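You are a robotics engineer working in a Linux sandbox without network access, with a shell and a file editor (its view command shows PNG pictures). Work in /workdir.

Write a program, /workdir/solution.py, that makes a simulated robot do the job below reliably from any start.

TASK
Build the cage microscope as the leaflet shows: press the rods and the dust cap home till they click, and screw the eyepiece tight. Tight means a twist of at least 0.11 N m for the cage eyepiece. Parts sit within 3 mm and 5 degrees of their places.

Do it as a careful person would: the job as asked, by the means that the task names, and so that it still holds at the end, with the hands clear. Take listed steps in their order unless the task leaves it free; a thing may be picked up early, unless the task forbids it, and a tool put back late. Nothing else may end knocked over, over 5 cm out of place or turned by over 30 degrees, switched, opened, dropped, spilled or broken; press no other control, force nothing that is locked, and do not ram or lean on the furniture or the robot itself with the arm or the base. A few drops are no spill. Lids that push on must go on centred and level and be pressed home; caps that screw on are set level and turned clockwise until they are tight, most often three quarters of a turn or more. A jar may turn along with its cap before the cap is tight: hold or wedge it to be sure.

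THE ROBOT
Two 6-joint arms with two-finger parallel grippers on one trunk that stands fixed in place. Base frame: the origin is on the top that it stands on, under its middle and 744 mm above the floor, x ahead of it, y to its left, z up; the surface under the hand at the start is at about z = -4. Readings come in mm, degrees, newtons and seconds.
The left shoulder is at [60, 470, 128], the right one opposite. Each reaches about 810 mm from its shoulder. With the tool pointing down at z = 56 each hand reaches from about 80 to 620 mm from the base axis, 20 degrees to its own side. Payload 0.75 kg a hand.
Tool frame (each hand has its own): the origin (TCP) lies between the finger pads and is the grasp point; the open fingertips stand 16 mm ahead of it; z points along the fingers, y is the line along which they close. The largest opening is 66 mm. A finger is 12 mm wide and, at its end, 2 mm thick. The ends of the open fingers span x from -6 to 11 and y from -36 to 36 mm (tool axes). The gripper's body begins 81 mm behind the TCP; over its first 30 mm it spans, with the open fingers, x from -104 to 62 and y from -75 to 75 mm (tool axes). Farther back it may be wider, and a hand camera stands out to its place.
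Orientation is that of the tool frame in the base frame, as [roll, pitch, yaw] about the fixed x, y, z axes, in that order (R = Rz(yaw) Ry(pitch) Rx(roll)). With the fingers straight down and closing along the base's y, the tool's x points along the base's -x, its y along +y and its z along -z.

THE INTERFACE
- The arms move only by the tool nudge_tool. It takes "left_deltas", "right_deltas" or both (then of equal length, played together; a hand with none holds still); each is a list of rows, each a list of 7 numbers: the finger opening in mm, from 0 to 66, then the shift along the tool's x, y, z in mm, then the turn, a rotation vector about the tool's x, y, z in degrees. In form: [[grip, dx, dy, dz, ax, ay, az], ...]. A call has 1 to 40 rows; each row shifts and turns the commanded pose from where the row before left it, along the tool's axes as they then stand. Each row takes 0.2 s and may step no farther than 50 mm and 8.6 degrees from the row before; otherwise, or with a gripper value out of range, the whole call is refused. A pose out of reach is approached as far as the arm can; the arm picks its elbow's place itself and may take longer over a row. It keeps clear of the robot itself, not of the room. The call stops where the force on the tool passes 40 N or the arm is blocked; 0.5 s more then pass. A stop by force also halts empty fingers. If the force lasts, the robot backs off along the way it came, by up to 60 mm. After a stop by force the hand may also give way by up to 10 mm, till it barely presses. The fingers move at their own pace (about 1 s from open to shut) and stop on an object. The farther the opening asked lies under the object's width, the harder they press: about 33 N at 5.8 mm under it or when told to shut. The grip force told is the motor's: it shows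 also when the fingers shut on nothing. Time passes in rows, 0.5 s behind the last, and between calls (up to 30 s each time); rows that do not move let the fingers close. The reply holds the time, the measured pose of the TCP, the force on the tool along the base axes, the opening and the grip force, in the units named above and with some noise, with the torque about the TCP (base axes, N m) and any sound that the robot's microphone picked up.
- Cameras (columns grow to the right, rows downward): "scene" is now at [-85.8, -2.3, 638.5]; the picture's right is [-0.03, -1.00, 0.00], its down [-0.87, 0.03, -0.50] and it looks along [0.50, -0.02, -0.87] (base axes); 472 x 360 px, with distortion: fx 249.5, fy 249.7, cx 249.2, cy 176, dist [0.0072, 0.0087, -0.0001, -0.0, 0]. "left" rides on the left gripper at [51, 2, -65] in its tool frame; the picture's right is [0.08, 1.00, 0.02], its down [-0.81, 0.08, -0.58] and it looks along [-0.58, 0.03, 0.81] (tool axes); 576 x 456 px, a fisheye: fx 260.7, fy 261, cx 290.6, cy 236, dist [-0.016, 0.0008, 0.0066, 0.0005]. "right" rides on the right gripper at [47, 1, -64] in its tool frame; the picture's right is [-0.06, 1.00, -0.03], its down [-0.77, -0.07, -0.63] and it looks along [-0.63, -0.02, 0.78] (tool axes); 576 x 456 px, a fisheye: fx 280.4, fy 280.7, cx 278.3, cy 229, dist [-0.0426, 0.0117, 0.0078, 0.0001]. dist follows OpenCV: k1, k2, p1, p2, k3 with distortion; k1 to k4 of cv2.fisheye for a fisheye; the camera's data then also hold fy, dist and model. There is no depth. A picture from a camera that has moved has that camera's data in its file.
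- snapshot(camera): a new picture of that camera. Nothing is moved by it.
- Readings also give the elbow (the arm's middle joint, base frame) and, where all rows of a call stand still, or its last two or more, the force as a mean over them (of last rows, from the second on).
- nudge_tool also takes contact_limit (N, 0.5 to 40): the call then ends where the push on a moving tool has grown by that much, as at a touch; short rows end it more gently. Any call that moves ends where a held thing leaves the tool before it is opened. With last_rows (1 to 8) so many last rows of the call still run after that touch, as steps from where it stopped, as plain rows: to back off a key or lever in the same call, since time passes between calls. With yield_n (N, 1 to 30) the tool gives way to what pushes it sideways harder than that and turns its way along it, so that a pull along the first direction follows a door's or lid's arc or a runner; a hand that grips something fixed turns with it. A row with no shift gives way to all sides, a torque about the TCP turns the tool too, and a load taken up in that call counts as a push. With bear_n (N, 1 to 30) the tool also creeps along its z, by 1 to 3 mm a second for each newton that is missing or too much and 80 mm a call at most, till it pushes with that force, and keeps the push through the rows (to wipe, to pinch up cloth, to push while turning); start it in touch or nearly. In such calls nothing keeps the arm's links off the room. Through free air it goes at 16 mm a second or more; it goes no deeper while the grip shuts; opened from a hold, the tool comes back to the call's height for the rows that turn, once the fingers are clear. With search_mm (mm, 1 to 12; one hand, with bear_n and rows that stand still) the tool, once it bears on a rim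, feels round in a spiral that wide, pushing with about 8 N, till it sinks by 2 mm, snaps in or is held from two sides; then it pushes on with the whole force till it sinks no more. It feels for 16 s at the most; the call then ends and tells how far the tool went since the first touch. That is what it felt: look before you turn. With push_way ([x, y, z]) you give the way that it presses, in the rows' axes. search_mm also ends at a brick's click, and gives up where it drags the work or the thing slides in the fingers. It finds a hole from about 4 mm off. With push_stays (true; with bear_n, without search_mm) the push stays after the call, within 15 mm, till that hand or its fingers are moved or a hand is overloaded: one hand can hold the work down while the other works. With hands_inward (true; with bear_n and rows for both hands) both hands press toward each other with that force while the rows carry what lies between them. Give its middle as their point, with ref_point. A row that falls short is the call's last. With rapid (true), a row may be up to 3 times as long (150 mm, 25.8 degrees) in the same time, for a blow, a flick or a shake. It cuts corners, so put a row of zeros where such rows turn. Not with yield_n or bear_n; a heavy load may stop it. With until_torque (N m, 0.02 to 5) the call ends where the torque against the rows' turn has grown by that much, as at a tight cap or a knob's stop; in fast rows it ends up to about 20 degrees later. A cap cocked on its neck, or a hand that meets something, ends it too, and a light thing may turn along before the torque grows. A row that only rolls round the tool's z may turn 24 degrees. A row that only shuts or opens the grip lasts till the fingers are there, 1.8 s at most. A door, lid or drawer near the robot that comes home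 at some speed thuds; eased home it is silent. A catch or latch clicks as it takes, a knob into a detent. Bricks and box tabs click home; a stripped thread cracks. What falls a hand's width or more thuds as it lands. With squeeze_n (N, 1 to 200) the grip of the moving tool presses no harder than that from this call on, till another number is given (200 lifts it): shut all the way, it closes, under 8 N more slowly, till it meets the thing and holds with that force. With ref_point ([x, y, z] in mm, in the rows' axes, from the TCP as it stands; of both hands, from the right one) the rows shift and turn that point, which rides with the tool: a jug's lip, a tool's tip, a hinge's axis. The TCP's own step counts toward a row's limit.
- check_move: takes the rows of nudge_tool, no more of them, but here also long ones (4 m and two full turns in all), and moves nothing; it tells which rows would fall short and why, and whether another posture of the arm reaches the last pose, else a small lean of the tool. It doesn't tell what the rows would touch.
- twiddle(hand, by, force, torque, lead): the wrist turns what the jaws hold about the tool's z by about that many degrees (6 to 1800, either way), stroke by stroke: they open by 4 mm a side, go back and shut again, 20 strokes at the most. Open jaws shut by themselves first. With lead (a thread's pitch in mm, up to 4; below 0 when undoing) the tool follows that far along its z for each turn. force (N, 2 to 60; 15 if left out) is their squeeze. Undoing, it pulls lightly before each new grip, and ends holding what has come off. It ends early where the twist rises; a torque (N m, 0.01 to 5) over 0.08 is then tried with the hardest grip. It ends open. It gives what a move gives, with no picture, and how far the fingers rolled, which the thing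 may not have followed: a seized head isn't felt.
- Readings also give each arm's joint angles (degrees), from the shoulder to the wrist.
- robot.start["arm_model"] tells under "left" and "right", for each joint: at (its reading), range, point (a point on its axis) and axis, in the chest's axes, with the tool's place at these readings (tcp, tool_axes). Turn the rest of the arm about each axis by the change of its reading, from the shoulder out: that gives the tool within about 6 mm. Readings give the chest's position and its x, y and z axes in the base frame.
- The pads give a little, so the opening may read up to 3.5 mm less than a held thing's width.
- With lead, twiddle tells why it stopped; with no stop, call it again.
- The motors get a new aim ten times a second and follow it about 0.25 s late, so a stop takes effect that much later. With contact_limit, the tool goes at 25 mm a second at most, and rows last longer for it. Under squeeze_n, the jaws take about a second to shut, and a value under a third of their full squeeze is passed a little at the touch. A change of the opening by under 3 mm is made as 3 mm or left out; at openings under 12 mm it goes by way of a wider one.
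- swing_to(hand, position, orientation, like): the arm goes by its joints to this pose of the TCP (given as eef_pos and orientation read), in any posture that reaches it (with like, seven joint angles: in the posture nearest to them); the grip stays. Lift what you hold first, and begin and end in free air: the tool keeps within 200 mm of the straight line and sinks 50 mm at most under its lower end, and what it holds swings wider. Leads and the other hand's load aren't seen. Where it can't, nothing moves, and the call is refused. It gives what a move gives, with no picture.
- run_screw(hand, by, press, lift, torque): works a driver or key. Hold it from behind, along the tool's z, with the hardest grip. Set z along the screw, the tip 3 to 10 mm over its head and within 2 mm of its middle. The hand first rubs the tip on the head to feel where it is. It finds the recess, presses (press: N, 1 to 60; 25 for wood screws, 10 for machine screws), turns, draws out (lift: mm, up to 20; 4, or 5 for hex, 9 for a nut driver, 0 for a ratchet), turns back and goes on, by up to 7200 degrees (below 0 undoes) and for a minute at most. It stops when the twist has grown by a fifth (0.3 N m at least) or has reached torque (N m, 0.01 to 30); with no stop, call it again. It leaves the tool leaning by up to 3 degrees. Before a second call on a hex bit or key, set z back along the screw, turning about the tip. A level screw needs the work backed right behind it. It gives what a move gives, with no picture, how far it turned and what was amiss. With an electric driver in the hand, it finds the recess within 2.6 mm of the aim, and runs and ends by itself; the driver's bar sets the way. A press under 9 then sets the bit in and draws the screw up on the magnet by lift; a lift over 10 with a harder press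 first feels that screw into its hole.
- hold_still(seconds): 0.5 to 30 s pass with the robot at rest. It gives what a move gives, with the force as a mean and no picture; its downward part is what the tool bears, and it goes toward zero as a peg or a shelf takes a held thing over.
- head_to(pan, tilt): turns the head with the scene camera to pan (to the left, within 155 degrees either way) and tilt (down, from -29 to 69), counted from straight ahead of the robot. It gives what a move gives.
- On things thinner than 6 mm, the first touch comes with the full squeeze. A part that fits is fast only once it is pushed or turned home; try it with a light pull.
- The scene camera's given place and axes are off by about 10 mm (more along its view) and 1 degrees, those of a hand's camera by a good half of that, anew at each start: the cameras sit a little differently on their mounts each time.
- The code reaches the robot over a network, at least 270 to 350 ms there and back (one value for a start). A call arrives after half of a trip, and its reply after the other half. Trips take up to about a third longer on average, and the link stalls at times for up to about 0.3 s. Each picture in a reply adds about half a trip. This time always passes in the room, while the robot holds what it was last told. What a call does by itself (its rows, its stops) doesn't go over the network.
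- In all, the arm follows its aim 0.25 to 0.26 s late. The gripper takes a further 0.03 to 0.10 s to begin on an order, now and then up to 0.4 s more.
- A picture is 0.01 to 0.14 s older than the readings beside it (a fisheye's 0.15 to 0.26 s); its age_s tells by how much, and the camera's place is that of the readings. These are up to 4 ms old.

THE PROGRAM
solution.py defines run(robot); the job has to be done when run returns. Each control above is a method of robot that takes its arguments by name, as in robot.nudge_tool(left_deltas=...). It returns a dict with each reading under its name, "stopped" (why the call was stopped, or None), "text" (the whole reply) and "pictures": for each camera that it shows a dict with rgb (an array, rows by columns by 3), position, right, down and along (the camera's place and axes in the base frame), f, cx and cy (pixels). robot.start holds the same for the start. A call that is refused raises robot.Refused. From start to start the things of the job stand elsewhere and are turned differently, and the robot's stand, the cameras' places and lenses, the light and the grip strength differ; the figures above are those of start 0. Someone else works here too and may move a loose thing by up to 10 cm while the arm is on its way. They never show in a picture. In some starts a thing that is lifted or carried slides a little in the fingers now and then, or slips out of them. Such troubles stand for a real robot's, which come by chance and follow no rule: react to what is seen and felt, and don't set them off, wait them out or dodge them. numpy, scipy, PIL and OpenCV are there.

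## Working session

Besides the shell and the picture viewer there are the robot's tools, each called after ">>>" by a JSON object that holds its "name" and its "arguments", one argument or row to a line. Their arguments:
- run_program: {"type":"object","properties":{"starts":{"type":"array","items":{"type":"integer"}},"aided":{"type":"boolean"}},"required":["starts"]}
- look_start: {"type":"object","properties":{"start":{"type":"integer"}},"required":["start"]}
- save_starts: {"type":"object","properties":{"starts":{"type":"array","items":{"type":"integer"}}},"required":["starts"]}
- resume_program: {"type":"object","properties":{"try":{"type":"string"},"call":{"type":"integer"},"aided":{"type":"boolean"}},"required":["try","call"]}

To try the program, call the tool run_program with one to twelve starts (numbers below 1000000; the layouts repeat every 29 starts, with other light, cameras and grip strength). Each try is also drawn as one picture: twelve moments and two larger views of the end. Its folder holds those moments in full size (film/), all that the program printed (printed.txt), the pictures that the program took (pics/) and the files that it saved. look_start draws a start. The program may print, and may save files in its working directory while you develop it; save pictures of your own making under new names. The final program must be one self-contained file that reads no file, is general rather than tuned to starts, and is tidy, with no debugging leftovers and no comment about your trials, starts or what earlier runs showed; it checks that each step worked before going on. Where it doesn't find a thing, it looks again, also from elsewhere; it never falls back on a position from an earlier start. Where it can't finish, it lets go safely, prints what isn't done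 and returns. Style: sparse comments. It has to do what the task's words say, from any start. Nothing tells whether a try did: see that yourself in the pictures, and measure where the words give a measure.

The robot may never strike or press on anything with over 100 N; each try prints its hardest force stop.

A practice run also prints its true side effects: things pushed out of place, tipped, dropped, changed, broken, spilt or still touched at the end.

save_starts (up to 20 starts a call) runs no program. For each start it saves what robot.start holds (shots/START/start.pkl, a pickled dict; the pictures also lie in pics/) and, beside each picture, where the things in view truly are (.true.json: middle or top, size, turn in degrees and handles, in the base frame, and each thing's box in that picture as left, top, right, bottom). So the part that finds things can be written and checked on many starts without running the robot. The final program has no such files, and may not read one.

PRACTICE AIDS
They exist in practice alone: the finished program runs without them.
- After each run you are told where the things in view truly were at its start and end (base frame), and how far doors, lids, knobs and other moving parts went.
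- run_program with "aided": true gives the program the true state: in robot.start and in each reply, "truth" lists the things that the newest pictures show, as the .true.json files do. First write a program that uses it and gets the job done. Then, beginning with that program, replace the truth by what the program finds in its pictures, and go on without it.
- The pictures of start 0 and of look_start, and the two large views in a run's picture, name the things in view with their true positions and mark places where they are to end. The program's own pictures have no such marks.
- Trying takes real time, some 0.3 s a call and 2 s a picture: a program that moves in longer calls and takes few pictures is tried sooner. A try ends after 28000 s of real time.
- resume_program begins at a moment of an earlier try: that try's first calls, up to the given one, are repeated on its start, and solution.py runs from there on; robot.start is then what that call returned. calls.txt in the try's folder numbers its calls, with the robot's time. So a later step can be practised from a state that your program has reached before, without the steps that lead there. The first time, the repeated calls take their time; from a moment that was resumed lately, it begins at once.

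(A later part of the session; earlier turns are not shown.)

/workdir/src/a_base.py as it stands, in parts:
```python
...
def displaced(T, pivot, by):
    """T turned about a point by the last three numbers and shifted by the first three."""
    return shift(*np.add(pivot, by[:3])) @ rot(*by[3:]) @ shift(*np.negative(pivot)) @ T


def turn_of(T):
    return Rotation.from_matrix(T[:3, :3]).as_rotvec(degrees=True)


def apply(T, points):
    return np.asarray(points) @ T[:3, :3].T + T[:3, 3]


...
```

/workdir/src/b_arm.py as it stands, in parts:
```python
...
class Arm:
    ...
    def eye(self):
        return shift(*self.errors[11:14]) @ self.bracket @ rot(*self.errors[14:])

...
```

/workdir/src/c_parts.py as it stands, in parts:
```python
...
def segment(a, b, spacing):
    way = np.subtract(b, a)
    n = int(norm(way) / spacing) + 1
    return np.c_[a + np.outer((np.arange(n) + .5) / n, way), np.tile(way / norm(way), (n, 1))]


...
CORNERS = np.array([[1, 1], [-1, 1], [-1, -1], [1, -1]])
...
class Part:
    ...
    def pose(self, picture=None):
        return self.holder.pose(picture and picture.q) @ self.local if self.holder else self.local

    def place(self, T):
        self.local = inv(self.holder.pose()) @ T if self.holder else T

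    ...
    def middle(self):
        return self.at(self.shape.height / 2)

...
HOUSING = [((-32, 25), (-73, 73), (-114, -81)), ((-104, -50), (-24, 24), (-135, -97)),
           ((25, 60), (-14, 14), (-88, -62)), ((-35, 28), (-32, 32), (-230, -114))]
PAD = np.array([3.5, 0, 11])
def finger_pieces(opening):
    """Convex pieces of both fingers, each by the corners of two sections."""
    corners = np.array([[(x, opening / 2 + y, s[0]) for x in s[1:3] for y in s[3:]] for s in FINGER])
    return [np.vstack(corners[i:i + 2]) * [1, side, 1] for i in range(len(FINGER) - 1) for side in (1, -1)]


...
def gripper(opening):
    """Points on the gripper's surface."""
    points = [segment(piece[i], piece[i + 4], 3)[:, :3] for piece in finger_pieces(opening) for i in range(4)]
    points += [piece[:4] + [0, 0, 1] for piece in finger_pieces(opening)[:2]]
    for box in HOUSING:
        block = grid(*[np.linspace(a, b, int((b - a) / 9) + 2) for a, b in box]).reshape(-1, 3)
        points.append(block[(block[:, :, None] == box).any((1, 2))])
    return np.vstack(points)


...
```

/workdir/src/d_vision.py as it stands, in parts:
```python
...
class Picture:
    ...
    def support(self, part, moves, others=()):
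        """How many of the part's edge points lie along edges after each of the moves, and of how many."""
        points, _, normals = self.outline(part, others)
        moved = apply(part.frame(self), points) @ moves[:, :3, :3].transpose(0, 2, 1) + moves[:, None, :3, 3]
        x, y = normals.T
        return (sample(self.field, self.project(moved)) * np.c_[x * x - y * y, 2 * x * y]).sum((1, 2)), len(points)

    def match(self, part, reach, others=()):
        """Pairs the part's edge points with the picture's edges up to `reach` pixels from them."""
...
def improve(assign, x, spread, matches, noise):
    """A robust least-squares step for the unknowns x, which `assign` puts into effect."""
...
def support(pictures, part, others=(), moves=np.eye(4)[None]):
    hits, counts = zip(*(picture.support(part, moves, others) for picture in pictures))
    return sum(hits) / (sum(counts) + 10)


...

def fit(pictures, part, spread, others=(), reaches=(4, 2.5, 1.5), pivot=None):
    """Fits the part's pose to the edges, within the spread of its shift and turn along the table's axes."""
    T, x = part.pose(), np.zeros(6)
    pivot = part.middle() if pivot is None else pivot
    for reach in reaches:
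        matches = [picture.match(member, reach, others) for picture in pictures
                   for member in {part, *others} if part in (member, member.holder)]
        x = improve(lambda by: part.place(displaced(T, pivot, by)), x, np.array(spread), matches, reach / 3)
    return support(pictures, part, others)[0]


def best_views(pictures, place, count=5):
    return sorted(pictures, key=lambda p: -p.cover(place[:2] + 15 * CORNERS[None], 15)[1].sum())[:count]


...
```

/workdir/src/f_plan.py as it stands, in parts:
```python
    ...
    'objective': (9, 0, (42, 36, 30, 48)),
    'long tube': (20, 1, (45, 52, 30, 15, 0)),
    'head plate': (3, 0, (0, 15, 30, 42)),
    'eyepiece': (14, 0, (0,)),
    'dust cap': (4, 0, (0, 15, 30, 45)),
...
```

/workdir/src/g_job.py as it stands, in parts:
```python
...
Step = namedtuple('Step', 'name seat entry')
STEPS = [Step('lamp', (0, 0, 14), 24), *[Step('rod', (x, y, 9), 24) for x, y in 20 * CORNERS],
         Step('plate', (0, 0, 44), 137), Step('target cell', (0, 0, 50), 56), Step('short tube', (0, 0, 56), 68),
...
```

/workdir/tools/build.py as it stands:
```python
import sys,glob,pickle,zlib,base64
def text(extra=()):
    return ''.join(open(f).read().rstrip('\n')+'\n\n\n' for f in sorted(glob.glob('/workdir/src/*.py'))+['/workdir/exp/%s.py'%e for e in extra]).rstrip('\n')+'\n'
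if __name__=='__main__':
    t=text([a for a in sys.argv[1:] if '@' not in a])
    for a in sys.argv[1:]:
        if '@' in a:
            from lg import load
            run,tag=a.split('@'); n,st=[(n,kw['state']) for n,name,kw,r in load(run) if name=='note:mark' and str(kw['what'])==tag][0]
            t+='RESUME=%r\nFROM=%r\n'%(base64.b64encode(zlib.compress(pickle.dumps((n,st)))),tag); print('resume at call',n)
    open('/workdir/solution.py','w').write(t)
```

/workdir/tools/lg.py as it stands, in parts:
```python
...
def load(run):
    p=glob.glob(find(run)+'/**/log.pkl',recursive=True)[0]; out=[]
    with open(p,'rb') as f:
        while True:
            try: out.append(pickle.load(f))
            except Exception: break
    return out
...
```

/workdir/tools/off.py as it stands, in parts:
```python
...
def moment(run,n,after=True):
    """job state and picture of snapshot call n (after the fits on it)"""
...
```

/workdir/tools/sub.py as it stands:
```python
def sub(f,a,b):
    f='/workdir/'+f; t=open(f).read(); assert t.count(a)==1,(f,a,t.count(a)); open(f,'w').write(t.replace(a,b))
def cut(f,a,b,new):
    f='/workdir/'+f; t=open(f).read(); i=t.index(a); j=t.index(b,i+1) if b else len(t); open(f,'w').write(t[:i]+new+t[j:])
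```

```bash
cd /workdir && cat tools/lg.py tools/off.py tools/m.py tools/sub.py; ls runs | tail -30; cat runs/019_start0/dev.txt | cut -c1-220 | tail -120
```

```text
import pickle,cv2,numpy as np,glob,os
def find(run):
    if os.path.isdir(str(run)): return run
    return sorted(glob.glob(f'/workdir/runs/{int(run):03d}_*'))[0]
def load(run):
    p=glob.glob(find(run)+'/**/log.pkl',recursive=True)[0]; out=[]
    with open(p,'rb') as f:
        while True:
            try: out.append(pickle.load(f))
            except Exception: break
    return out
def dec(p): 
    return {**p,'rgb':cv2.imdecode(p['rgb'],1)} if p['rgb'].ndim<3 else p
def sheet(ims,cols,path,labels=None):
    h=max(i.shape[0] for i in ims);w=max(i.shape[1] for i in ims);rows=-(-len(ims)//cols)
    M=np.zeros((rows*h,cols*w,3),np.uint8)
    for k,i in enumerate(ims):
        y,x=k//cols*h,k%cols*w; M[y:y+i.shape[0],x:x+i.shape[1]]=i if i.ndim==3 else i[...,None]
        if labels:
            cv2.putText(M,str(labels[k]),(x+3,y+14),0,0.45,(0,0,0),3); cv2.putText(M,str(labels[k]),(x+3,y+14),0,0.45,(255,255,0),1)
    cv2.imwrite(path,M[...,::-1])
def snaps(run):
    out=[];tag='';last=None
    for n,name,kw,r in load(run):
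        if name=='note:snap': tag=kw['what']
        elif name=='snapshot': out.append(dict(n=n,tag=tag,h=kw['camera'],pic=dec(list(r['pictures'].values())[0]),r=last,truth=r.get('truth')))
        elif 'left_eef_pos' in r: last=r
    return out
import sys,time; sys.path[:0]=['/workdir/tools','/workdir/v']
import build; open('/workdir/v/sol.py','w').write(build.text())
import sol; from sol import *
from lg import *
np.set_printoptions(suppress=True,precision=2,linewidth=220)
NAMES={'cage base':'base','lamp puck':'lamp','cage plate':'plate','target cell':'target cell','short spacer tube':'short tube','objective cell':'objective','long spacer tube':'long tube','head plate':'head plate','cage eyepiece':'eyepiece','dust cap':'dust cap','rod stand':'rod stand','cage rod':'rod'}
class Fake:
    def __init__(s,st): s.start={**st,'pictures':{c:dec(p) for c,p in st['pictures'].items()}}
def arms_of(run):
    f=Fake(load(run)[0][3]); return {h:Arm(f,h) for h in ('left','right')}
def pic_of(arms,s):
    a=arms[s['h']]; a.read(s['r']); p=Picture(a,s['pic']); p.tag=s['tag']; p.rgb=s['pic']['rgb']; p.truth=s['truth']; return p
def all_truth(run):
    th={}
    for n,name,kw,r in load(run):
        for t in r.get('truth',[]):
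            if t['name'] in NAMES and not any(u['name']==t['name'] and norm(np.subtract(u['centre'],t['centre']))<(20 if t['name'] in('cage rod','cage plate') else 1e4) for u in th.values()): th[len(th)]=t
    return list(th.values())
def draw(p,parts,k=1,others=(),im=None,col=(255,0,255),box=None,gam=.7):
    x0,y0,w,h=box or (0,0,576,456)
    if im is None:
        src=getattr(p,'rgb',p.image); M=np.array([[k,0,-x0*k+(k-1)/2],[0,k,-y0*k+(k-1)/2]],float)
        im=cv2.warpAffine((255*(src/255.)**gam).astype(np.uint8),M,(int(w*k),int(h*k)),flags=cv2.INTER_CUBIC)
    for part in parts:
        for u in p.outline(part,others)[1]: cv2.circle(im,tuple(int(v) for v in ((u-[x0,y0]+.5)*k-.5)*16),14,col,-1,cv2.LINE_AA,4)
    return im
def around(p,part,size=420,others=(),pad=1.25,gam=.7):
    u=p.outline(part)[1]
    if not len(u): return np.zeros((size,size,3),np.uint8)
    c=(u.min(0)+u.max(0))/2; w=np.ptp(u,axis=0).max()*pad+10
    return draw(p,[part],size/w,others,box=(c[0]-w/2,c[1]-w/2,w,w),gam=gam)
def calibrated(st,run=None):
    run=run or f'/workdir/runs/011_start{st}'; arms=arms_of(run)
    E,Part.scale,pp,F=pickle.load(open(f'/workdir/v/cal{st}.pkl','rb'))
    for a,e in zip(arms.values(),E): a.errors=e
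    return list(arms.values()),[pic_of(arms,s) for s in snaps(run) if s['h']!='scene'],[Part(n,T) for n,T in pp]
class J0: pass
def job_of(st):
    job=Job.__new__(Job); Part.scale=st['scale']; job.arms=[Arm.__new__(Arm),Arm.__new__(Arm)]
    for a,o,d in zip(job.arms,job.arms[::-1],st['arms']): vars(a).update(copy.deepcopy(d),other=o)
    job.parts=[Part(n,T.copy()) for n,T,_ in st['parts']]
    for p,(_,_,h) in zip(job.parts,st['parts']): p.holder=None if h is None else job.arms[h=='right'] if isinstance(h,str) else job.parts[h]
    if job.named('base'): job.base=job.named('base')[0]
    if 'room' in st: job.room=st['room'].astype(np.float32)
    return job
_L={}
def moment(run,n,after=True):
    """job state and picture of snapshot call n (after the fits on it)"""
    L=_L.setdefault(run,None) or load(run); _L[run]=L
    st=[kw['state'] for m,name,kw,r in L if name=='note:snap' and m==n-1][0]
    kw,r=[(kw,r) for m,name,kw,r in L if name=='snapshot' and m==n][0]
    job=job_of(st); arm=job.arms[kw['camera']=='right']; d=dec(r['pictures'][kw['camera']]); p=Picture(arm,d); p.rgb=d['rgb']; p.truth=r.get('truth'); p.n=n
    f=[kw['state'] for m,name,kw,r in L if name=='note:fit' and kw['pic']==n]
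    if after and f:
        job=job_of(f[-1]); p.arm=job.arms[kw['camera']=='right']
    return job,p
# m.py RUN n1,n2,.. [scale] [cols] [box x,y,w,h] : overlays
from off import *
run=sys.argv[1]; ns=[int(v) for v in sys.argv[2].split(',')]; k=float(sys.argv[3]) if len(sys.argv)>3 else 1; cols=int(sys.argv[4]) if len(sys.argv)>4 else 2
box=tuple(int(v) for v in sys.argv[5].split(',')) if len(sys.argv)>5 else None
ims=[]
for n in ns:
    job,p=moment(run,abs(n)); ims.append(draw(p,job.parts if n>0 else [],k,job.parts,box=box))
sheet(ims,cols,'/workdir/v/a.png',ns)
def sub(f,a,b):
    f='/workdir/'+f; t=open(f).read(); assert t.count(a)==1,(f,a,t.count(a)); open(f,'w').write(t.replace(a,b))
def cut(f,a,b,new):
    f='/workdir/'+f; t=open(f).read(); i=t.index(a); j=t.index(b,i+1) if b else len(t); open(f,'w').write(t[:i]+new+t[j:])
006_start29
007_start0
008_start0
008_start1
008_start2
008_start3
008_start4
008_start5
009_start0
010_start0
011_start0
011_start1
011_start11
011_start12
011_start16
011_start2
011_start21
011_start23
011_start27
011_start28
011_start3
011_start9
012_start0
013_start0
014_start0
015_start0
016_start0
017_start0
018_start0
019_start0
[308] hover [0.45 1.09 0.06] [ 0.01  0.01 -0.03] 5
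[310] opening 35.9 width 37.17
[316] fit base  0.71 [-0.09 -0.17  0.52] [-0.54 -0.14 -0.42]
[316] fit short tube held 0.61 [-0.13 -0.16  0.3 ] [1.8  0.19 0.09]
[317]   move short tube [ -0.11  -0.22 143.6 ] ([292.0, -14.0, 155.0], -153.0, 1) [ 5.8 -7.2 -0.3]
[318]   move short tube [ 1.23  0.31 84.32] ([292.0, -12.0, 94.0], -154.0, 1) [-0.2 -0.9  1.9]
[319] fit base  0.79 [-0.65 -0.59 -0.34] [-0.39  0.48  0.31]
[319] fit short tube held 0.62 [ 0.01  0.06 -0.01] [ 0.1  -0.11 -0.01]
[324] hover [ 0.2   0.39 -1.76] [0.63 0.31 0.06] 5
[325]   sink short tube [ 0.15 -0.68 64.8 ] ([293.0, -13.0, 73.0], -153.0, 2) [ 0.9 -0.3  2. ]
[326]   glide short tube [ 0.26 -0.29 62.36] ([293.0, -13.0, 71.0], -153.0, 2) [0.  0.3 1.5]
[327]   move short tube [ 0.74 -0.21 53.11] ([292.0, -13.0, 61.0], -153.0, 2) [-2.5  2.4  0.8]
[331] fit short tube  0.78 [-0.19  0.49 -2.9 ] [ 0.12 -0.45 -0.  ]
[331] done [ 0.49 -0.07 53.19] ([292.0, -13.0, 61.0], -153.0, 0) ([292.0, -13.0, 9.0], 78.0, 0)
[331] ==== mark 8 real 342
[331] take plate right cost 7.32 lean 0 [ 42.  -9. 145.   4.  46.   2.] [ 61.  35.  64.   4.  85. -16.] to [296. -15.  78.]
[338] fit plate  0.85 [ 0.08 -0.01  1.11] [ 0.    0.   -0.14]
[343] hover [ 0.27  0.7  -0.19] [-0.08 -0.09 -0.26] 5
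[345] opening 0.0 width 55.76
[351] fit base  0.86 [-0.37  0.37 -0.29] [ 0.26 -0.54  0.65]
[351] fit plate held 0.03 [ 0.04  0.47 -0.55] [0.97 2.11 0.23]
[356] hover [ 0.13 -0.48 -0.37] [-0.09  0.04 -0.19] 5
[357]   sink plate [ -0.13  -0.21 134.13] ([293.0, -13.0, 44.0], 78.0, 0) [6.  9.3 1.6]
[358]   glide plate [ -1.05   0.07 130.94] ([293.0, -13.0, 44.0], 78.0, 0) [ 4.5  7.8 -0.1]
[359]   move plate [ 0.91 -3.42 95.54] ([293.0, -13.0, 44.0], 78.0, 0) [-0.5 -5.5 21.3]
[363] fit plate  0.29 [-0.35 -1.56  1.82] [ 1.9  -0.54  0.52]
[363] done [-1.54  0.05 77.77] ([293.0, -13.0, 44.0], 79.0, 0) ([292.0, -13.0, 9.0], 78.0, 0)
[363] ==== mark 9 real 375
[363] take objective right cost 9.34 lean 42 [ 41.  43.  73.  52.  56. -89.] [ 70.  14. 105. -42.  37.  71.] to [295. -15.  84.]
[368] fit objective  0.83 [ 0.33  0.47 -0.42] [0. 0. 0.]
[373] hover [ 0.07 -0.05  0.89] [-0.31  0.21  0.18] 5
[375] opening 24.2 width 25.81
[381] fit base  0.47 [ 1.24  0.62 -0.61] [ 0.08 -0.24  0.49]
[381] fit objective held 0.7 [-1.38 -0.75 -0.49] [-2.06  4.26  0.01]
[382]   move objective [ -1.66   0.12 144.7 ] ([291.0, -15.0, 153.0], 154.0, 4) [2.9 7.2 0.4]
[383]   move objective [ -2.07   0.38 105.93] ([291.0, -15.0, 113.0], 154.0, 4) [0.8 0.2 3.5]
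[384] fit base  0.74 [0.25 0.58 0.62] [ 0.31 -0.21 -0.34]
[384] fit objective held 0.67 [ 0.13  0.07 -0.1 ] [-0.03  0.26  0.  ]
[389] hover [-0.27  0.01  0.46] [-0.13  0.17  0.19] 5
[390]   sink objective [-0.95  0.77 83.28] ([291.0, -14.0, 90.0], 154.0, 4) [ 0.5 -0.1  0.7]
[391]   move objective [-1.28  0.15 80.03] ([292.0, -14.0, 87.0], 154.0, 4) [0.8 2.1 2.3]
[395] fit objective  -0.26 [ 0.15 -0.34 -1.42] [-0.18  0.52  0.  ]
[395] done [-1.86 -0.14 80.63] ([293.0, -13.0, 72.0], 152.0, 0) ([292.0, -13.0, 9.0], 78.0, 0)
[395] ==== mark 10 real 414
[395] take long tube right cost 4.54 lean 0 [ 45.  16. 107.   4.  59.   1.] [  61.   32.   63.    4.   87. -151.] to [296. -14.  90.]
[400] fit long tube  0.89 [0.11 0.25 0.52] [0. 0. 0.]
[405] hover [-0.41  0.41  0.78] [0.06 0.16 0.14] 5
[407] opening 35.5 width 37.17
[414] fit base  0.83 [-0.77 -1.06  0.05] [-0.41  0.54 -0.18]
[414] fit long tube held 0.89 [-0.09 -0.06  0.66] [-0.03  0.05  0.  ]
[415]   move long tube [ -1.9    0.11 144.75] ([292.0, -15.0, 162.0], 52.0, 0) [-0.3 -0.1  1.2]
[416]   move long tube [ -1.51  -0.42 118.05] ([292.0, -15.0, 134.0], 52.0, 0) [4.2 7.  2.3]
[417] fit base  0.87 [-0.05  0.22  0.22] [-0.06 -0.01  0.07]
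[417] fit long tube held 0.88 [0.   0.   0.02] [-0.    0.01  0.  ]
[447] hover [-0.92  0.66  0.81] [0.15 0.16 0.2 ] 30
[448]   sink long tube [ -0.76   1.36 101.68] ([291.0, -14.0, 117.0], 53.0, 1) [3.1 6.1 6.5]
[449]   move long tube [ -1.68   0.07 116.83] ([292.0, -15.0, 133.0], 52.0, 0) [-5.2 -8.2 -3.1]
[450] fit base  0.85 [ 0.05 -0.26  0.14] [-0.17 -0.07  0.06]
[450] fit long tube held 0.84 [ 0.06 -0.    0.03] [-0.03 -0.08  0.  ]
[455] hover [0.19 0.26 1.42] [0.12 0.04 0.23] 5
[456]   sink long tube [ -0.02   0.35 101.73] ([291.0, -13.0, 117.0], 52.0, 1) [3.8 7.4 5.8]
[457]   move long tube [ -1.59   1.   116.24] ([291.0, -14.0, 132.0], 52.0, 0) [-5.  -8.7 -3.6]
[458] fit base  0.84 [-0.13  0.33  0.05] [ 0.09  0.1  -0.13]
[458] fit long tube held 0.83 [-0.04  0.01 -0.03] [ 0.01  0.06 -0.  ]
[488] hover [-0.35  1.02  1.81] [ 0.17 -0.17  0.18] 30
[489]   sink long tube [ -0.63   0.7  101.11] ([291.0, -13.0, 117.0], 52.0, 1) [ 2.4  4.9 10.2]
[490]   move long tube [ -1.8    0.61 117.03] ([291.0, -14.0, 133.0], 52.0, 0) [-4.9 -9.  -2.3]
[491] fit base  0.84 [ 0.04  0.06 -0.02] [ 0.02 -0.08  0.01]
[491] fit long tube held 0.83 [-0.    0.    0.01] [-0.01  0.01  0.  ]
[516] hover [-0.33 -0.11  0.7 ] [0.08 0.   0.16] 25
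[517]   sink long tube [ -0.06  -0.25 101.52] ([292.0, -13.0, 117.0], 52.0, 1) [1.6 4.9 5.8]
[518]   move long tube [ -2.65  -0.03 116.15] ([291.0, -15.0, 132.0], 51.0, 0) [-1.5  0.  -3.9]
[519] fit base  0.86 [ 0.06 -0.32 -0.17] [-0.03  0.02 -0.04]
[519] fit long tube held 0.83 [-0.    0.02 -0.  ] [0.07 0.02 0.  ]
[524] hover [-0.35  0.33  0.16] [-0.   -0.02  0.02] 5
[525]   sink long tube [ -1.26   1.53 101.64] ([290.0, -14.0, 117.0], 51.0, 1) [5.  7.7 5.5]
[526]   move long tube [ -1.74   1.49 116.64] ([290.0, -15.0, 133.0], 51.0, 0) [-5.9 -8.8 -4. ]
[527] fit base  0.85 [ 0.11  0.31 -0.  ] [0.09 0.25 0.07]
[527] fit long tube held 0.83 [-0.01 -0.   -0.02] [-0.03 -0.04 -0.  ]
[557] hover [-1.68  2.32  0.04] [0.57 0.18 0.31] 30
[558]   sink long tube [  0.25   1.19 101.51] ([291.0, -13.0, 117.0], 51.0, 1) [ 2.1  5.9 11.5]
[559]   move long tube [ -2.34   0.4  115.69] ([292.0, -15.0, 132.0], 51.0, 0) [-4.6 -9.1 -3.9]
[560] fit base  0.84 [-0.18 -0.45  0.09] [-0.1  -0.15 -0.1 ]
[560] fit long tube held 0.83 [ 0.03 -0.03  0.06] [-0.07  0.    0.  ]
[570] hover [-0.25 -0.04 -0.15] [0.01 0.03 0.02] 10
[571]   sink long tube [ -0.39   0.63 101.68] ([291.0, -13.0, 117.0], 51.0, 0) [1.9 2.8 4.6]
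[572]   move long tube [ -2.15   1.15 116.95] ([290.0, -15.0, 133.0], 51.0, 0) [-1.9 -1.3 -4.4]
[573] fit base  0.85 [ 0.16  0.2  -0.26] [0.   0.01 0.02]
[573] fit long tube held 0.83 [-0.04  0.01 -0.07] [ 0.06  0.   -0.  ]
[603] hover [-0.72  1.47  1.41] [0.08 0.16 0.18] 30
[604]   sink long tube [ -0.78   1.27 101.54] ([291.0, -14.0, 117.0], 51.0, 0) [ 1.7  4.4 12. ]
[605]   move long tube [ -1.73   0.1  114.07] ([292.0, -15.0, 130.0], 51.0, 0) [-3.4 -6.9 -3.1]
[606] fit base  0.84 [-0.02 -0.06  0.03] [-0.06 -0.12  0.07]
[606] fit long tube held 0.84 [ 0.01 -0.05  0.03] [-0.09 -0.01  0.  ]
[636] hover [-1.11  0.99  1.34] [0.23 0.15 0.11] 30
[637]   sink long tube [  0.4   -0.46 101.83] ([293.0, -12.0, 117.0], 50.0, 1) [2.6 8.2 7.6]
[638]   move long tube [ -3.27   0.28 114.56] ([291.0, -16.0, 130.0], 50.0, 0) [-3.9 -7.8 -2.9]
[639] fit base  0.87 [-0.36 -0.09 -0.13] [ 0.1   0.16 -0.2 ]
[639] fit long tube held 0.83 [-0.03  0.03 -0.03] [ 0.1  -0.01 -0.  ]
[649] hover [0.01 0.52 1.02] [-0.07 -0.   -0.19] 10
[650]   sink long tube [ -0.51   0.94 101.49] ([291.0, -13.0, 117.0], 50.0, 1) [ 2.7  3.1 11.6]
[651]   move long tube [ -3.     0.86 115.27] ([291.0, -16.0, 131.0], 50.0, 0) [-4.3 -8.  -3.2]
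[652] fit base  0.85 [0.15 0.26 0.21] [ 0.04 -0.    0.04]
[652] fit long tube held 0.82 [ 0.   -0.03 -0.02] [-0.06 -0.05  0.  ]
[682] hover [-1.23  1.68  2.27] [ 0.48 -0.06  0.39] 30
[683]   sink long tube [ -0.95   1.71 101.67] ([290.0, -14.0, 117.0], 51.0, 1) [2.6 9.9 6. ]
[684]   move long tube [ -1.95   0.52 117.02] ([291.0, -15.0, 133.0], 50.0, 0) [-5.4 -7.5 -3. ]
[685] fit base  0.85 [ 0.06 -0.05  0.07] [ 0.01 -0.03  0.03]
[685] fit long tube held 0.83 [-0.02  0.02 -0.  ] [0.04 0.09 0.  ]
[690] hover [ 0.28 -0.36  1.42] [ 0.29 -0.11 -0.04] 5
[691]   sink long tube [  0.57   0.11 101.69] ([292.0, -13.0, 117.0], 50.0, 1) [4.3 7.1 4.4]
[692]   move long tube [ -2.14   0.54 115.38] ([291.0, -15.0, 131.0], 50.0, 0) [-5.1 -8.7 -3.1]
[692] Traceback (most recent call last):
  File "solution.py", line 1078, in run
    mark(job,i); part,plan=job.fetch(step); job.insert(step,part,plan); say('done',part.local[:3,3]/Part.scale,true_of(part),true_of(job.base))
                                            ~~~~~~~~~~^^^^^^^^^^^^^^^^
  File "solution.py", line 981, in insert
    raise Trouble(f'the {part.name} does not go in')
<run_path>.Trouble: the long tube does not go in
```

View /workdir/runs/019_start0/film.png

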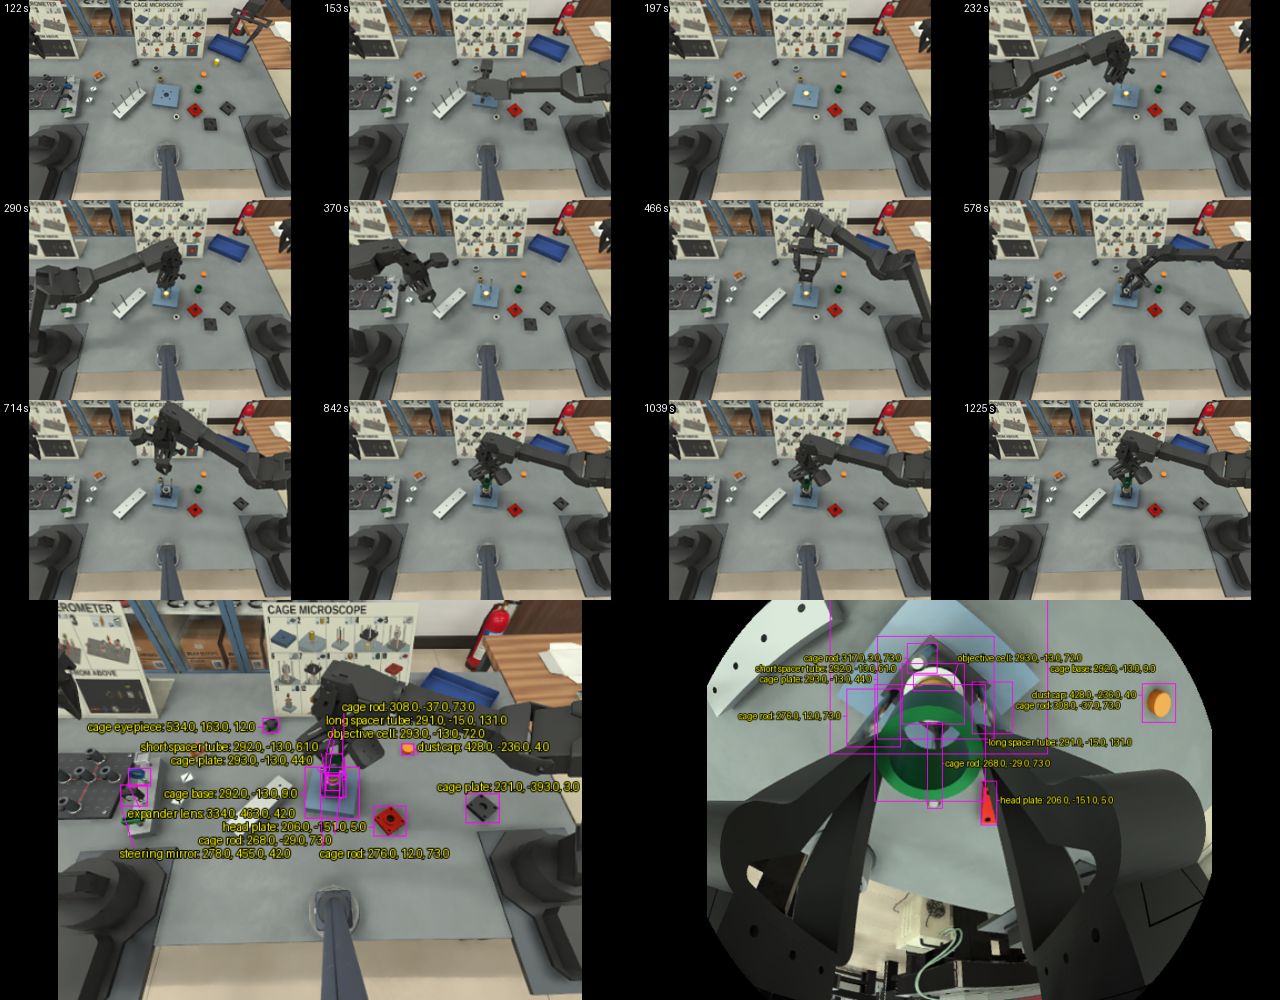

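```bash
cd /workdir/tools && python3 -c "
from lg import *
for n,name,kw,r in load(19):
    if 329<=n<=346 and 'truth' in r:
        print(n,name,r.get('time_s'),r.get('right_eef_pos'),r.get('right_opening'),[(t['centre'],t['yaw']) for t in r['truth'] if t['name']=='cage plate'])
for n,name,kw,r in load(19):
    if n==338 and 'truth' in r:
        for t in r['truth']: print(t)
"; cat ../runs/019_start0/calls.txt | sed -n 330,346p | cut -c1-200; ls ../runs/019_start0 ../shots/0 ../shots/0/pics
```

```text
329 nudge_tool 643.4 [324.0, -465.4, 268.1] 29.3 [([293.0, -13.0, 44.0], 78.0), ([209.0, -318.0, 3.0], 131.0)]
330 nudge_tool 648.1 [324.0, -465.4, 268.1] 29.3 [([293.0, -13.0, 44.0], 78.0), ([209.0, -318.0, 3.0], 131.0)]
331 snapshot None None None [([293.0, -13.0, 44.0], 78.0), ([209.0, -318.0, 3.0], 131.0)]
332 nudge_tool 650.8 [324.0, -465.4, 268.1] 29.3 [([293.0, -13.0, 44.0], 78.0), ([209.0, -318.0, 3.0], 131.0)]
333 nudge_tool 656.0 [324.0, -465.4, 268.1] 29.3 [([293.0, -13.0, 44.0], 78.0), ([209.0, -318.0, 3.0], 131.0)]
334 swing_to 657.0 [324.0, -465.4, 268.1] 29.3 [([293.0, -13.0, 44.0], 78.0), ([209.0, -318.0, 3.0], 131.0)]
335 nudge_tool 661.2 [208.8, -321.8, 77.8] 66.0 [([293.0, -13.0, 44.0], 78.0), ([209.0, -318.0, 3.0], 131.0)]
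336 nudge_tool 662.5 [209.0, -322.1, 76.9] 66.0 [([293.0, -13.0, 44.0], 78.0), ([209.0, -318.0, 3.0], 131.0)]
337 swing_to 663.6 [208.5, -322.5, 76.9] 66.0 [([293.0, -13.0, 44.0], 78.0), ([209.0, -318.0, 3.0], 131.0)]
338 snapshot None None None [([293.0, -13.0, 44.0], 78.0), ([209.0, -318.0, 3.0], 131.0)]
339 nudge_tool 666.0 [208.9, -322.0, 34.0] 66.0 [([293.0, -13.0, 44.0], 78.0), ([231.0, -393.0, 3.0], 125.0)]
340 swing_to 667.1 [208.8, -321.9, 33.6] 66.0 [([293.0, -13.0, 44.0], 78.0), ([231.0, -393.0, 3.0], 125.0)]
341 nudge_tool 669.0 [209.8, -322.6, 24.9] 66.0 [([293.0, -13.0, 44.0], 78.0), ([231.0, -393.0, 3.0], 125.0)]
342 nudge_tool 670.9 [209.9, -321.7, 19.9] 66.0 [([293.0, -13.0, 44.0], 78.0), ([231.0, -393.0, 3.0], 125.0)]
343 nudge_tool 672.4 [210.2, -321.5, 17.3] 66.0 [([293.0, -13.0, 44.0], 78.0), ([231.0, -393.0, 3.0], 125.0)]
344 nudge_tool 674.4 [209.4, -321.0, 16.6] 0.0 [([293.0, -13.0, 44.0], 78.0), ([231.0, -393.0, 3.0], 125.0)]
345 nudge_tool 676.7 [209.5, -321.8, 53.1] 0.0 [([293.0, -13.0, 44.0], 78.0), ([231.0, -393.0, 3.0], 125.0)]
346 snapshot None None None [([293.0, -13.0, 44.0], 78.0), ([231.0, -393.0, 3.0], 125.0)]
{'name': 'cage base', 'centre': [292.0, -13.0, 9.0], 'size': [124.0, 124.0, 25.0], 'yaw': 78.0, 'tilt': 0, 'foot_top_z': [-4.0, 21.0]}
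{'name': 'lamp puck', 'centre': [292.0, -13.0, 22.0], 'size': [26.0, 26.0, 31.0], 'yaw': -177.0, 'tilt': 0, 'foot_top_z': [7.0, 38.0]}
{'name': 'cage plate', 'centre': [293.0, -13.0, 44.0], 'size': [56.0, 56.0, 12.0], 'yaw': 78.0, 'tilt': 0, 'foot_top_z': [38.0, 50.0]}
{'name': 'target cell', 'centre': [293.0, -13.0, 53.0], 'size': [26.0, 26.0, 19.0], 'yaw': 104.0, 'tilt': 0, 'foot_top_z': [44.0, 63.0]}
{'name': 'short spacer tube', 'centre': [292.0, -13.0, 61.0], 'size': [37.0, 37.0, 21.0], 'yaw': -153.0, 'tilt': 0, 'foot_top_z': [50.0, 71.0]}
{'name': 'cage plate', 'centre': [209.0, -318.0, 3.0], 'size': [56.0, 56.0, 12.0], 'yaw': 131.0, 'tilt': 0, 'foot_top_z': [-4.0, 9.0]}
{'name': 'objective cell', 'centre': [404.0, 14.0, 6.0], 'size': [26.0, 26.0, 19.0], 'yaw': -140.0, 'tilt': 0, 'foot_top_z': [-4.0, 15.0]}
{'name': 'long spacer tube', 'centre': [324.0, -186.0, 13.0], 'size': [37.0, 37.0, 33.0], 'yaw': -116.0, 'tilt': 0, 'foot_top_z': [-4.0, 30.0]}
{'name': 'head plate', 'centre': [206.0, -151.0, 5.0], 'size': [56.0, 56.0, 18.0], 'yaw': 122.0, 'tilt': 0, 'foot_top_z': [-4.0, 14.0]}
{'name': 'cage rod', 'centre': [317.0, 3.0, 73.0], 'size': [6.0, 6.0, 133.0], 'yaw': -27.0, 'tilt': 0, 'foot_top_z': [7.0, 140.0]}
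{'name': 'cage rod', 'centre': [308.0, -37.0, 73.0], 'size': [6.0, 6.0, 133.0], 'yaw': 173.0, 'tilt': 0, 'foot_top_z': [7.0, 140.0]}
{'name': 'cage rod', 'centre': [268.0, -29.0, 73.0], 'size': [6.0, 6.0, 133.0], 'yaw': 164.0, 'tilt': 0, 'foot_top_z': [7.0, 140.0]}
{'name': 'cage rod', 'centre': [276.0, 12.0, 73.0], 'size': [6.0, 6.0, 133.0], 'yaw': -169.0, 'tilt': 0, 'foot_top_z': [7.0, 140.0]}
{'name': 'cage eyepiece', 'centre': [534.0, 163.0, 12.0], 'size': [31.0, 31.0, 41.0], 'yaw': -51.0, 'tilt': 90, 'foot_top_z': [-4.0, 28.0]}
{'name': 'dust cap', 'centre': [428.0, -236.0, 4.0], 'size': [32.0, 32.0, 15.0], 'yaw': 103.0, 'tilt': 0, 'foot_top_z': [-4.0, 11.0]}
{'name': 'expander lens', 'centre': [334.0, 463.0, 42.0], 'size': [34.0, 12.0, 84.0], 'yaw': -82.0, 'tilt': 0, 'foot_top_z': [0.0, 84.0]}
330 648.1 s nudge_tool
331 648.4 s snapshot
332 650.8 s nudge_tool
333 656.0 s nudge_tool
334 657.0 s swing_to
335 661.2 s nudge_tool
336 662.5 s nudge_tool
337 663.6 s swing_to
338 664.0 s snapshot
339 666.0 s nudge_tool
340 667.1 s swing_to
341 669.0 s nudge_tool
342 670.9 s nudge_tool
343 672.4 s nudge_tool
344 674.4 s nudge_tool
345 676.7 s nudge_tool
346 677.0 s snapshot
../runs/019_start0:
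calls.txt
dev.txt
film
film.png
log.pkl
pics
printed.txt
solution.py

../shots/0:
pics
start.pkl

../shots/0/pics:
000_left.json
000_left.png
000_left.true.json
000_right.json
000_right.png
000_right.true.json
000_scene.json
000_scene.png
000_scene.true.json
```

```bash
cd /workdir/tools && python3 -c "
from lg import *
for n,name,kw,r in load(19):
    if 372<=n<=392 and 'truth' in r:
        print(n,name,r.get('right_opening'),[(t['centre'],t['yaw'],t['tilt']) for t in r['truth'] if t['name']=='objective cell'])
"; grep -n -A22 "mark 6" ../runs/019_start0/dev.txt | cut -c1-200; python3 m.py 19 376,-376,384,-384 2 2 140,100,300,240
```

```text
372 nudge_tool 42.0 [([404.0, 14.0, 6.0], -140.0, 0)]
373 nudge_tool 42.0 [([404.0, 14.0, 6.0], -140.0, 0)]
374 nudge_tool 24.2 [([405.0, 15.0, 6.0], -140.0, 0)]
375 nudge_tool 24.2 [([403.0, 13.0, 38.0], -140.0, 0)]
376 snapshot None [([403.0, 13.0, 38.0], -140.0, 0)]
377 nudge_tool 24.2 [([403.0, 12.0, 225.0], -140.0, 1)]
378 nudge_tool 24.2 [([289.0, -15.0, 223.0], 150.0, 1)]
379 nudge_tool 24.2 [([289.0, -15.0, 160.0], 153.0, 1)]
380 swing_to 24.2 [([289.0, -15.0, 160.0], 154.0, 1)]
381 snapshot None [([289.0, -15.0, 160.0], 154.0, 1)]
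382 nudge_tool 24.2 [([291.0, -15.0, 153.0], 154.0, 4)]
383 nudge_tool 24.2 [([291.0, -15.0, 113.0], 154.0, 4)]
384 snapshot None [([291.0, -15.0, 113.0], 154.0, 4)]
385 nudge_tool 24.2 [([293.0, -16.0, 113.0], 153.0, 5)]
386 swing_to 24.2 [([293.0, -16.0, 113.0], 153.0, 4)]
387 nudge_tool 24.2 [([292.0, -15.0, 104.0], 153.0, 4)]
388 nudge_tool 24.2 [([291.0, -15.0, 101.0], 154.0, 4)]
389 nudge_tool 24.2 [([291.0, -15.0, 98.0], 154.0, 4)]
390 nudge_tool 24.2 [([291.0, -14.0, 90.0], 154.0, 4)]
391 nudge_tool 24.2 [([292.0, -14.0, 87.0], 154.0, 4)]
392 swing_to 24.2 [([292.0, -14.0, 87.0], 153.0, 4)]
91:[254] ==== mark 6 real 250
92-[254] take target cell right cost 8.79 lean 48 [ 87.  14. 131. -94.  34. 131.] [  44.   30.   90.   60.   66. -107.] to [297. -15.  51.]
93-[259] fit target cell  0.85 [-1.2   1.11  0.6 ] [ 0.  0. -0.]
94-[264] hover [ 0.97 -0.53  0.39] [-0.25  0.12 -0.15] 5
95-[266] opening 24.2 width 25.81
96-[272] fit base  0.62 [ 0.8  -1.13  2.17] [ 0.32 -0.06 -0.68]
97-[272] fit target cell held 0.8 [ 0.01 -0.06 -0.33] [-0.26  0.13  0.  ]
98-[273]   move target cell [  0.46   0.07 144.02] ([293.0, -15.0, 156.0], 104.0, 0) [5.4 6.6 0.5]
99-[274]   move target cell [-0.81  1.34 73.2 ] ([292.0, -15.0, 83.0], 104.0, 0) [1.  1.2 3.3]
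100-[275] fit base  0.79 [-0.62  1.08 -2.16] [ 0.17 -0.04  0.09]
101-[275] fit target cell held 0.8 [ 0.03 -0.03  0.  ] [ 0.02 -0.05 -0.  ]
102-[290] hover [0.03 0.33 0.78] [-0.04  0.08  0.14] 15
103-[291]   sink target cell [ 0.12  0.27 51.36] ([292.0, -14.0, 58.0], 104.0, 1) [0.3 0.4 2.9]
104-[292]   move target cell [-0.05 -0.75 48.03] ([293.0, -14.0, 55.0], 104.0, 0) [1.7 1.9 2.1]
105-[296] fit target cell  0.0 [ 0. -0. -0.] [ 0.  0. -0.]
106-[296] done [ 0.05 -0.32 50.  ] ([293.0, -14.0, 53.0], 104.0, 0) ([292.0, -13.0, 9.0], 78.0, 0)
107-[296] ==== mark 7 real 302
108-[296] take short tube left cost 9.54 lean 52 [-37.  38.  90. -74.  31. 103.] [-48.  47.  61. -47.  87. 110.] to [297. -15.  57.]
109-[303] fit short tube  0.84 [-0.17  0.5  -0.05] [0. 0. 0.]
110-[308] hover [0.45 1.09 0.06] [ 0.01  0.01 -0.03] 5
111-[310] opening 35.9 width 37.17
112-[316] fit base  0.71 [-0.09 -0.17  0.52] [-0.54 -0.14 -0.42]
113-[316] fit short tube held 0.61 [-0.13 -0.16  0.3 ] [1.8  0.19 0.09]
```

View /workdir/v/a.png

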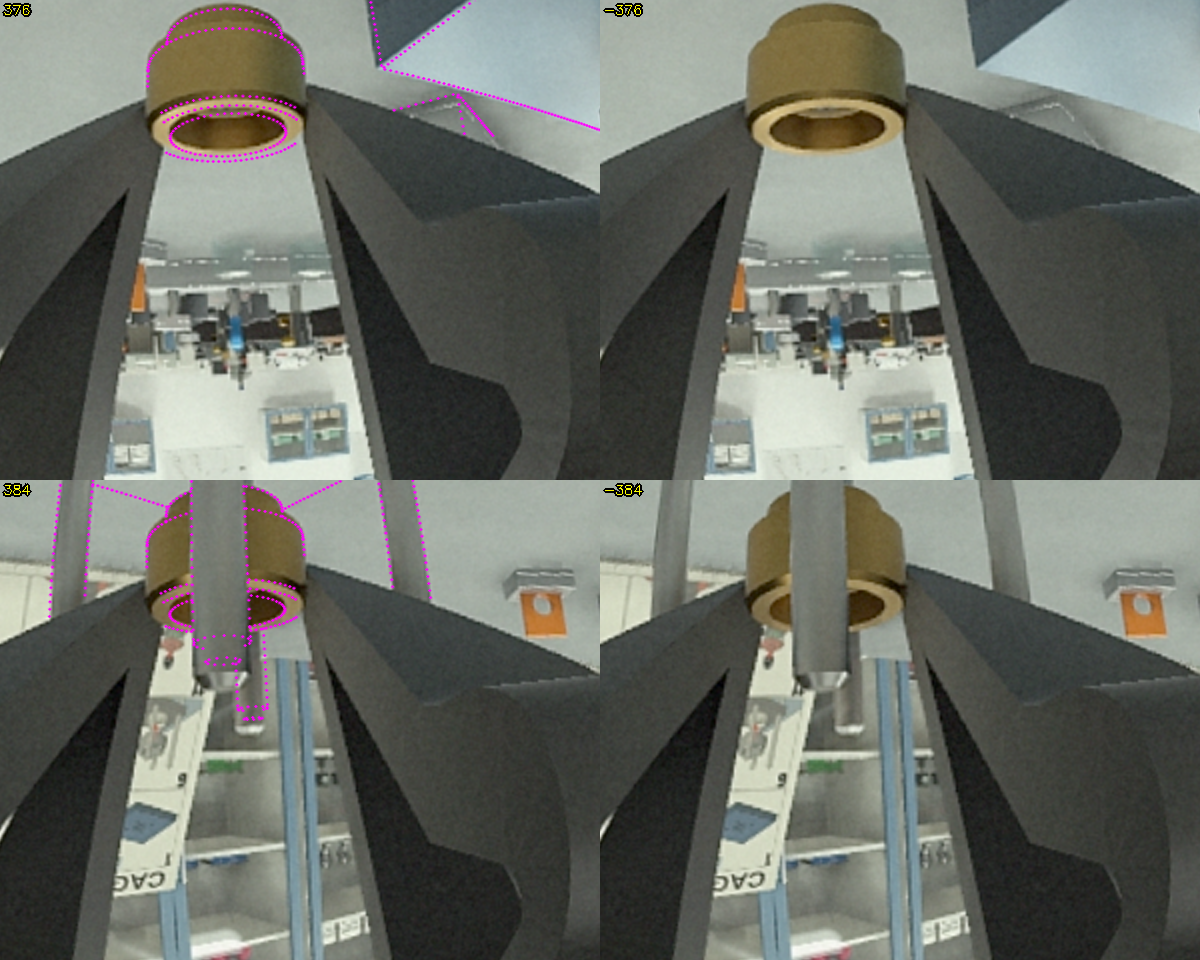

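```bash
cd /workdir && python3 - <<'E'
import json,glob,numpy as np,collections
D=collections.defaultdict(list)
for st in range(29):
    t=json.load(open(f'shots/{st}/pics/000_scene.true.json'))
    t=t if isinstance(t,list) else t.get('things',t)
    b=[x for x in t if x['name']=='cage base']; r=[x for x in t if x['name']=='rod stand']
    if not b or not r: continue
    s=(b[0]['size'][0]+max(r[0]['size']))/(120+175)
    for x in t:
        if 'size' in x: D[x['name']].append(np.array(x['size'])/s)
for k,v in D.items():
    if len(v)>15: print(k,len(v),np.mean(v,0).round(2),np.std(v,0).round(2))
E
```

```text
cage base 21 [119.97 119.97  24.03] [0.19 0.19 0.25]
lamp puck 21 [25.04 25.04 30.02] [0.23 0.23 0.24]
cage plate 42 [53.95 53.95 11.97] [0.27 0.27 0.33]
target cell 21 [25.04 25.04 17.95] [0.23 0.23 0.26]
short spacer tube 21 [36.01 36.01 20.01] [0.29 0.29 0.26]
objective cell 21 [25.04 25.04 17.95] [0.23 0.23 0.26]
long spacer tube 21 [36.01 36.01 32.03] [0.29 0.29 0.25]
head plate 21 [53.95 53.95 16.94] [0.27 0.27 0.27]
cage rod 84 [  6.04   6.04 128.11] [0.23 0.23 0.37]
cage eyepiece 21 [30.02 30.02 39.92] [0.24 0.24 0.26]
dust cap 21 [31.02 31.02 13.98] [0.24 0.24 0.32]
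rod stand 21 [ 49.98 175.03  28.06] [0.28 0.19 0.22]
```

```bash
cd /workdir/tools && cat > /tmp/ed.py <<'E'
from sub import *
cut('src/c_parts.py','    points = [segment(piece[i], piece[i + 4], 3)','    for box in HOUSING:','''    points = [piece[:4] + [0, 0, 1] for piece in finger_pieces(opening)[:2]]
    for piece in finger_pieces(opening):
        spacing = 3 if piece[0, 2] > -45 else 8
        for section in np.linspace(piece[:4], piece[4:], int(np.ptp(piece[:, 2]) / spacing) + 2):
            points += [section] + [segment(section[i], section[i + 2], spacing)[:, :3] for i in (0, 1)]
''')
cut('src/d_vision.py','def fit(','def best_views','''def fit(pictures, part, spread, others=(), reaches=(4, 2.5, 1.5), pivot=None, guess=np.zeros(6)):
    """Fits the part's pose to the edges, within the spread of its shift and turn along the table's axes."""
    T, x = part.pose(), guess
    pivot = part.middle() if pivot is None else pivot
    part.place(displaced(T, pivot, x * spread))
    for reach in reaches:
        matches = [picture.match(member, reach, others) for picture in pictures
                   for member in dict.fromkeys([part, *others]) if part in (member, member.holder)]
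        x = improve(lambda by: part.place(displaced(T, pivot, by)), x, np.array(spread), matches, reach / 3)
    return support(pictures, part, others)[0]


GUESSES = np.random.default_rng(0).normal(0, 1.3, (600, 6))


def track(pictures, part, spread, others=(), pivot=None):
    """Fits from several first guesses, since parallel edges are easily mistaken for one another."""
    T, results = part.pose(), []
    pivot = part.middle() if pivot is None else pivot
    moves = np.array([displaced(np.eye(4), pivot, x * spread) for x in GUESSES])
    for guess in (np.zeros(6), *GUESSES[np.argsort(-support(pictures, part, others, moves))[:3]]):
        part.place(T)
        results.append((fit(pictures, part, spread, others, (3, 2, 1.5), pivot, guess), part.local))
    score, part.local = max(results, key=lambda result: result[0])
    return score


''')
sub('src/f_plan.py',"'long tube': (20, 1, (45, 52, 30, 15, 0)),","'long tube': (22, 0, (45, 52, 0)),")
sub('src/f_plan.py',"'eyepiece': (14, 0, (0,)),","'eyepiece': (14, 3.5, (0,)),")
cut('src/g_job.py',"STEPS = [","NESTED",'''STEPS = [Step('lamp', (0, 0, 10), 24), *[Step('rod', (x, y, 10), 24) for x, y in 20 * CORNERS],
         Step('plate', (0, 0, 40), 138), Step('target cell', (0, 0, 46), 52), Step('short tube', (0, 0, 52), 64),
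         Step('plate', (0, 0, 72), 138), Step('objective', (0, 0, 78), 84), Step('long tube', (0, 0, 84), 96),
         Step('head plate', (0, 0, 116), 138), Step('eyepiece', (0, 0, 127), 133), Step('dust cap', (0, 0, 157), 167)]
''')
E
python3 /tmp/ed.py 2>&1 || PYTHONPATH=. python3 /tmp/ed.py
cat > g1.py <<'E'
from off import *
L=load(19)
for a,b in [(376,381),(267,272),(311,316),(408,414)]:
    job,p=moment(19,b,False); _,p0=moment(19,a,False); p0.arm=p.arm
    part=[x for x in job.parts if x.holder is p.arm][0]; T=part.pose(); t=time.time()
    for sp in ([.7,.7,.5,1.5,1.5,1.5],[.8,.8,.6,.8,.8,1]):
        part.place(T); r=track([p0,p],part,sp,job.parts,apply(p.arm.pose(),PAD))
        print(part.name,round(r,2),(part.pose()-T)[:3,3],turn_of(part.pose()@inv(T)),round(time.time()-t,1))
print(len(gripper(40)))
E
python3 g1.py
```

```text
Traceback (most recent call last):
  File "/tmp/ed.py", line 1, in <module>
    from sub import *
ModuleNotFoundError: No module named 'sub'
objective 0.85 [-0.56 -0.28 -0.92] [ 0.15  0.51 -0.  ] 0.2
objective 0.85 [-0.53 -0.27 -0.93] [0.15 0.5  0.  ] 0.3
target cell 0.8 [ 0.01 -0.05 -0.33] [-0.26  0.14  0.  ] 0.2
target cell 0.8 [ 0.02 -0.06 -0.32] [-0.26  0.14  0.  ] 0.3
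short tube 0.62 [-0.61 -0.69 -0.1 ] [ 0.84 -0.86  0.04] 0.1
short tube 0.62 [-0.64 -0.71 -0.09] [ 0.81 -0.8  -0.01] 0.3
long tube 0.89 [-0.09 -0.05  0.65] [-0.02  0.06  0.  ] 0.2
long tube 0.89 [-0.09 -0.05  0.66] [-0.02  0.05  0.  ] 0.3
2792
```

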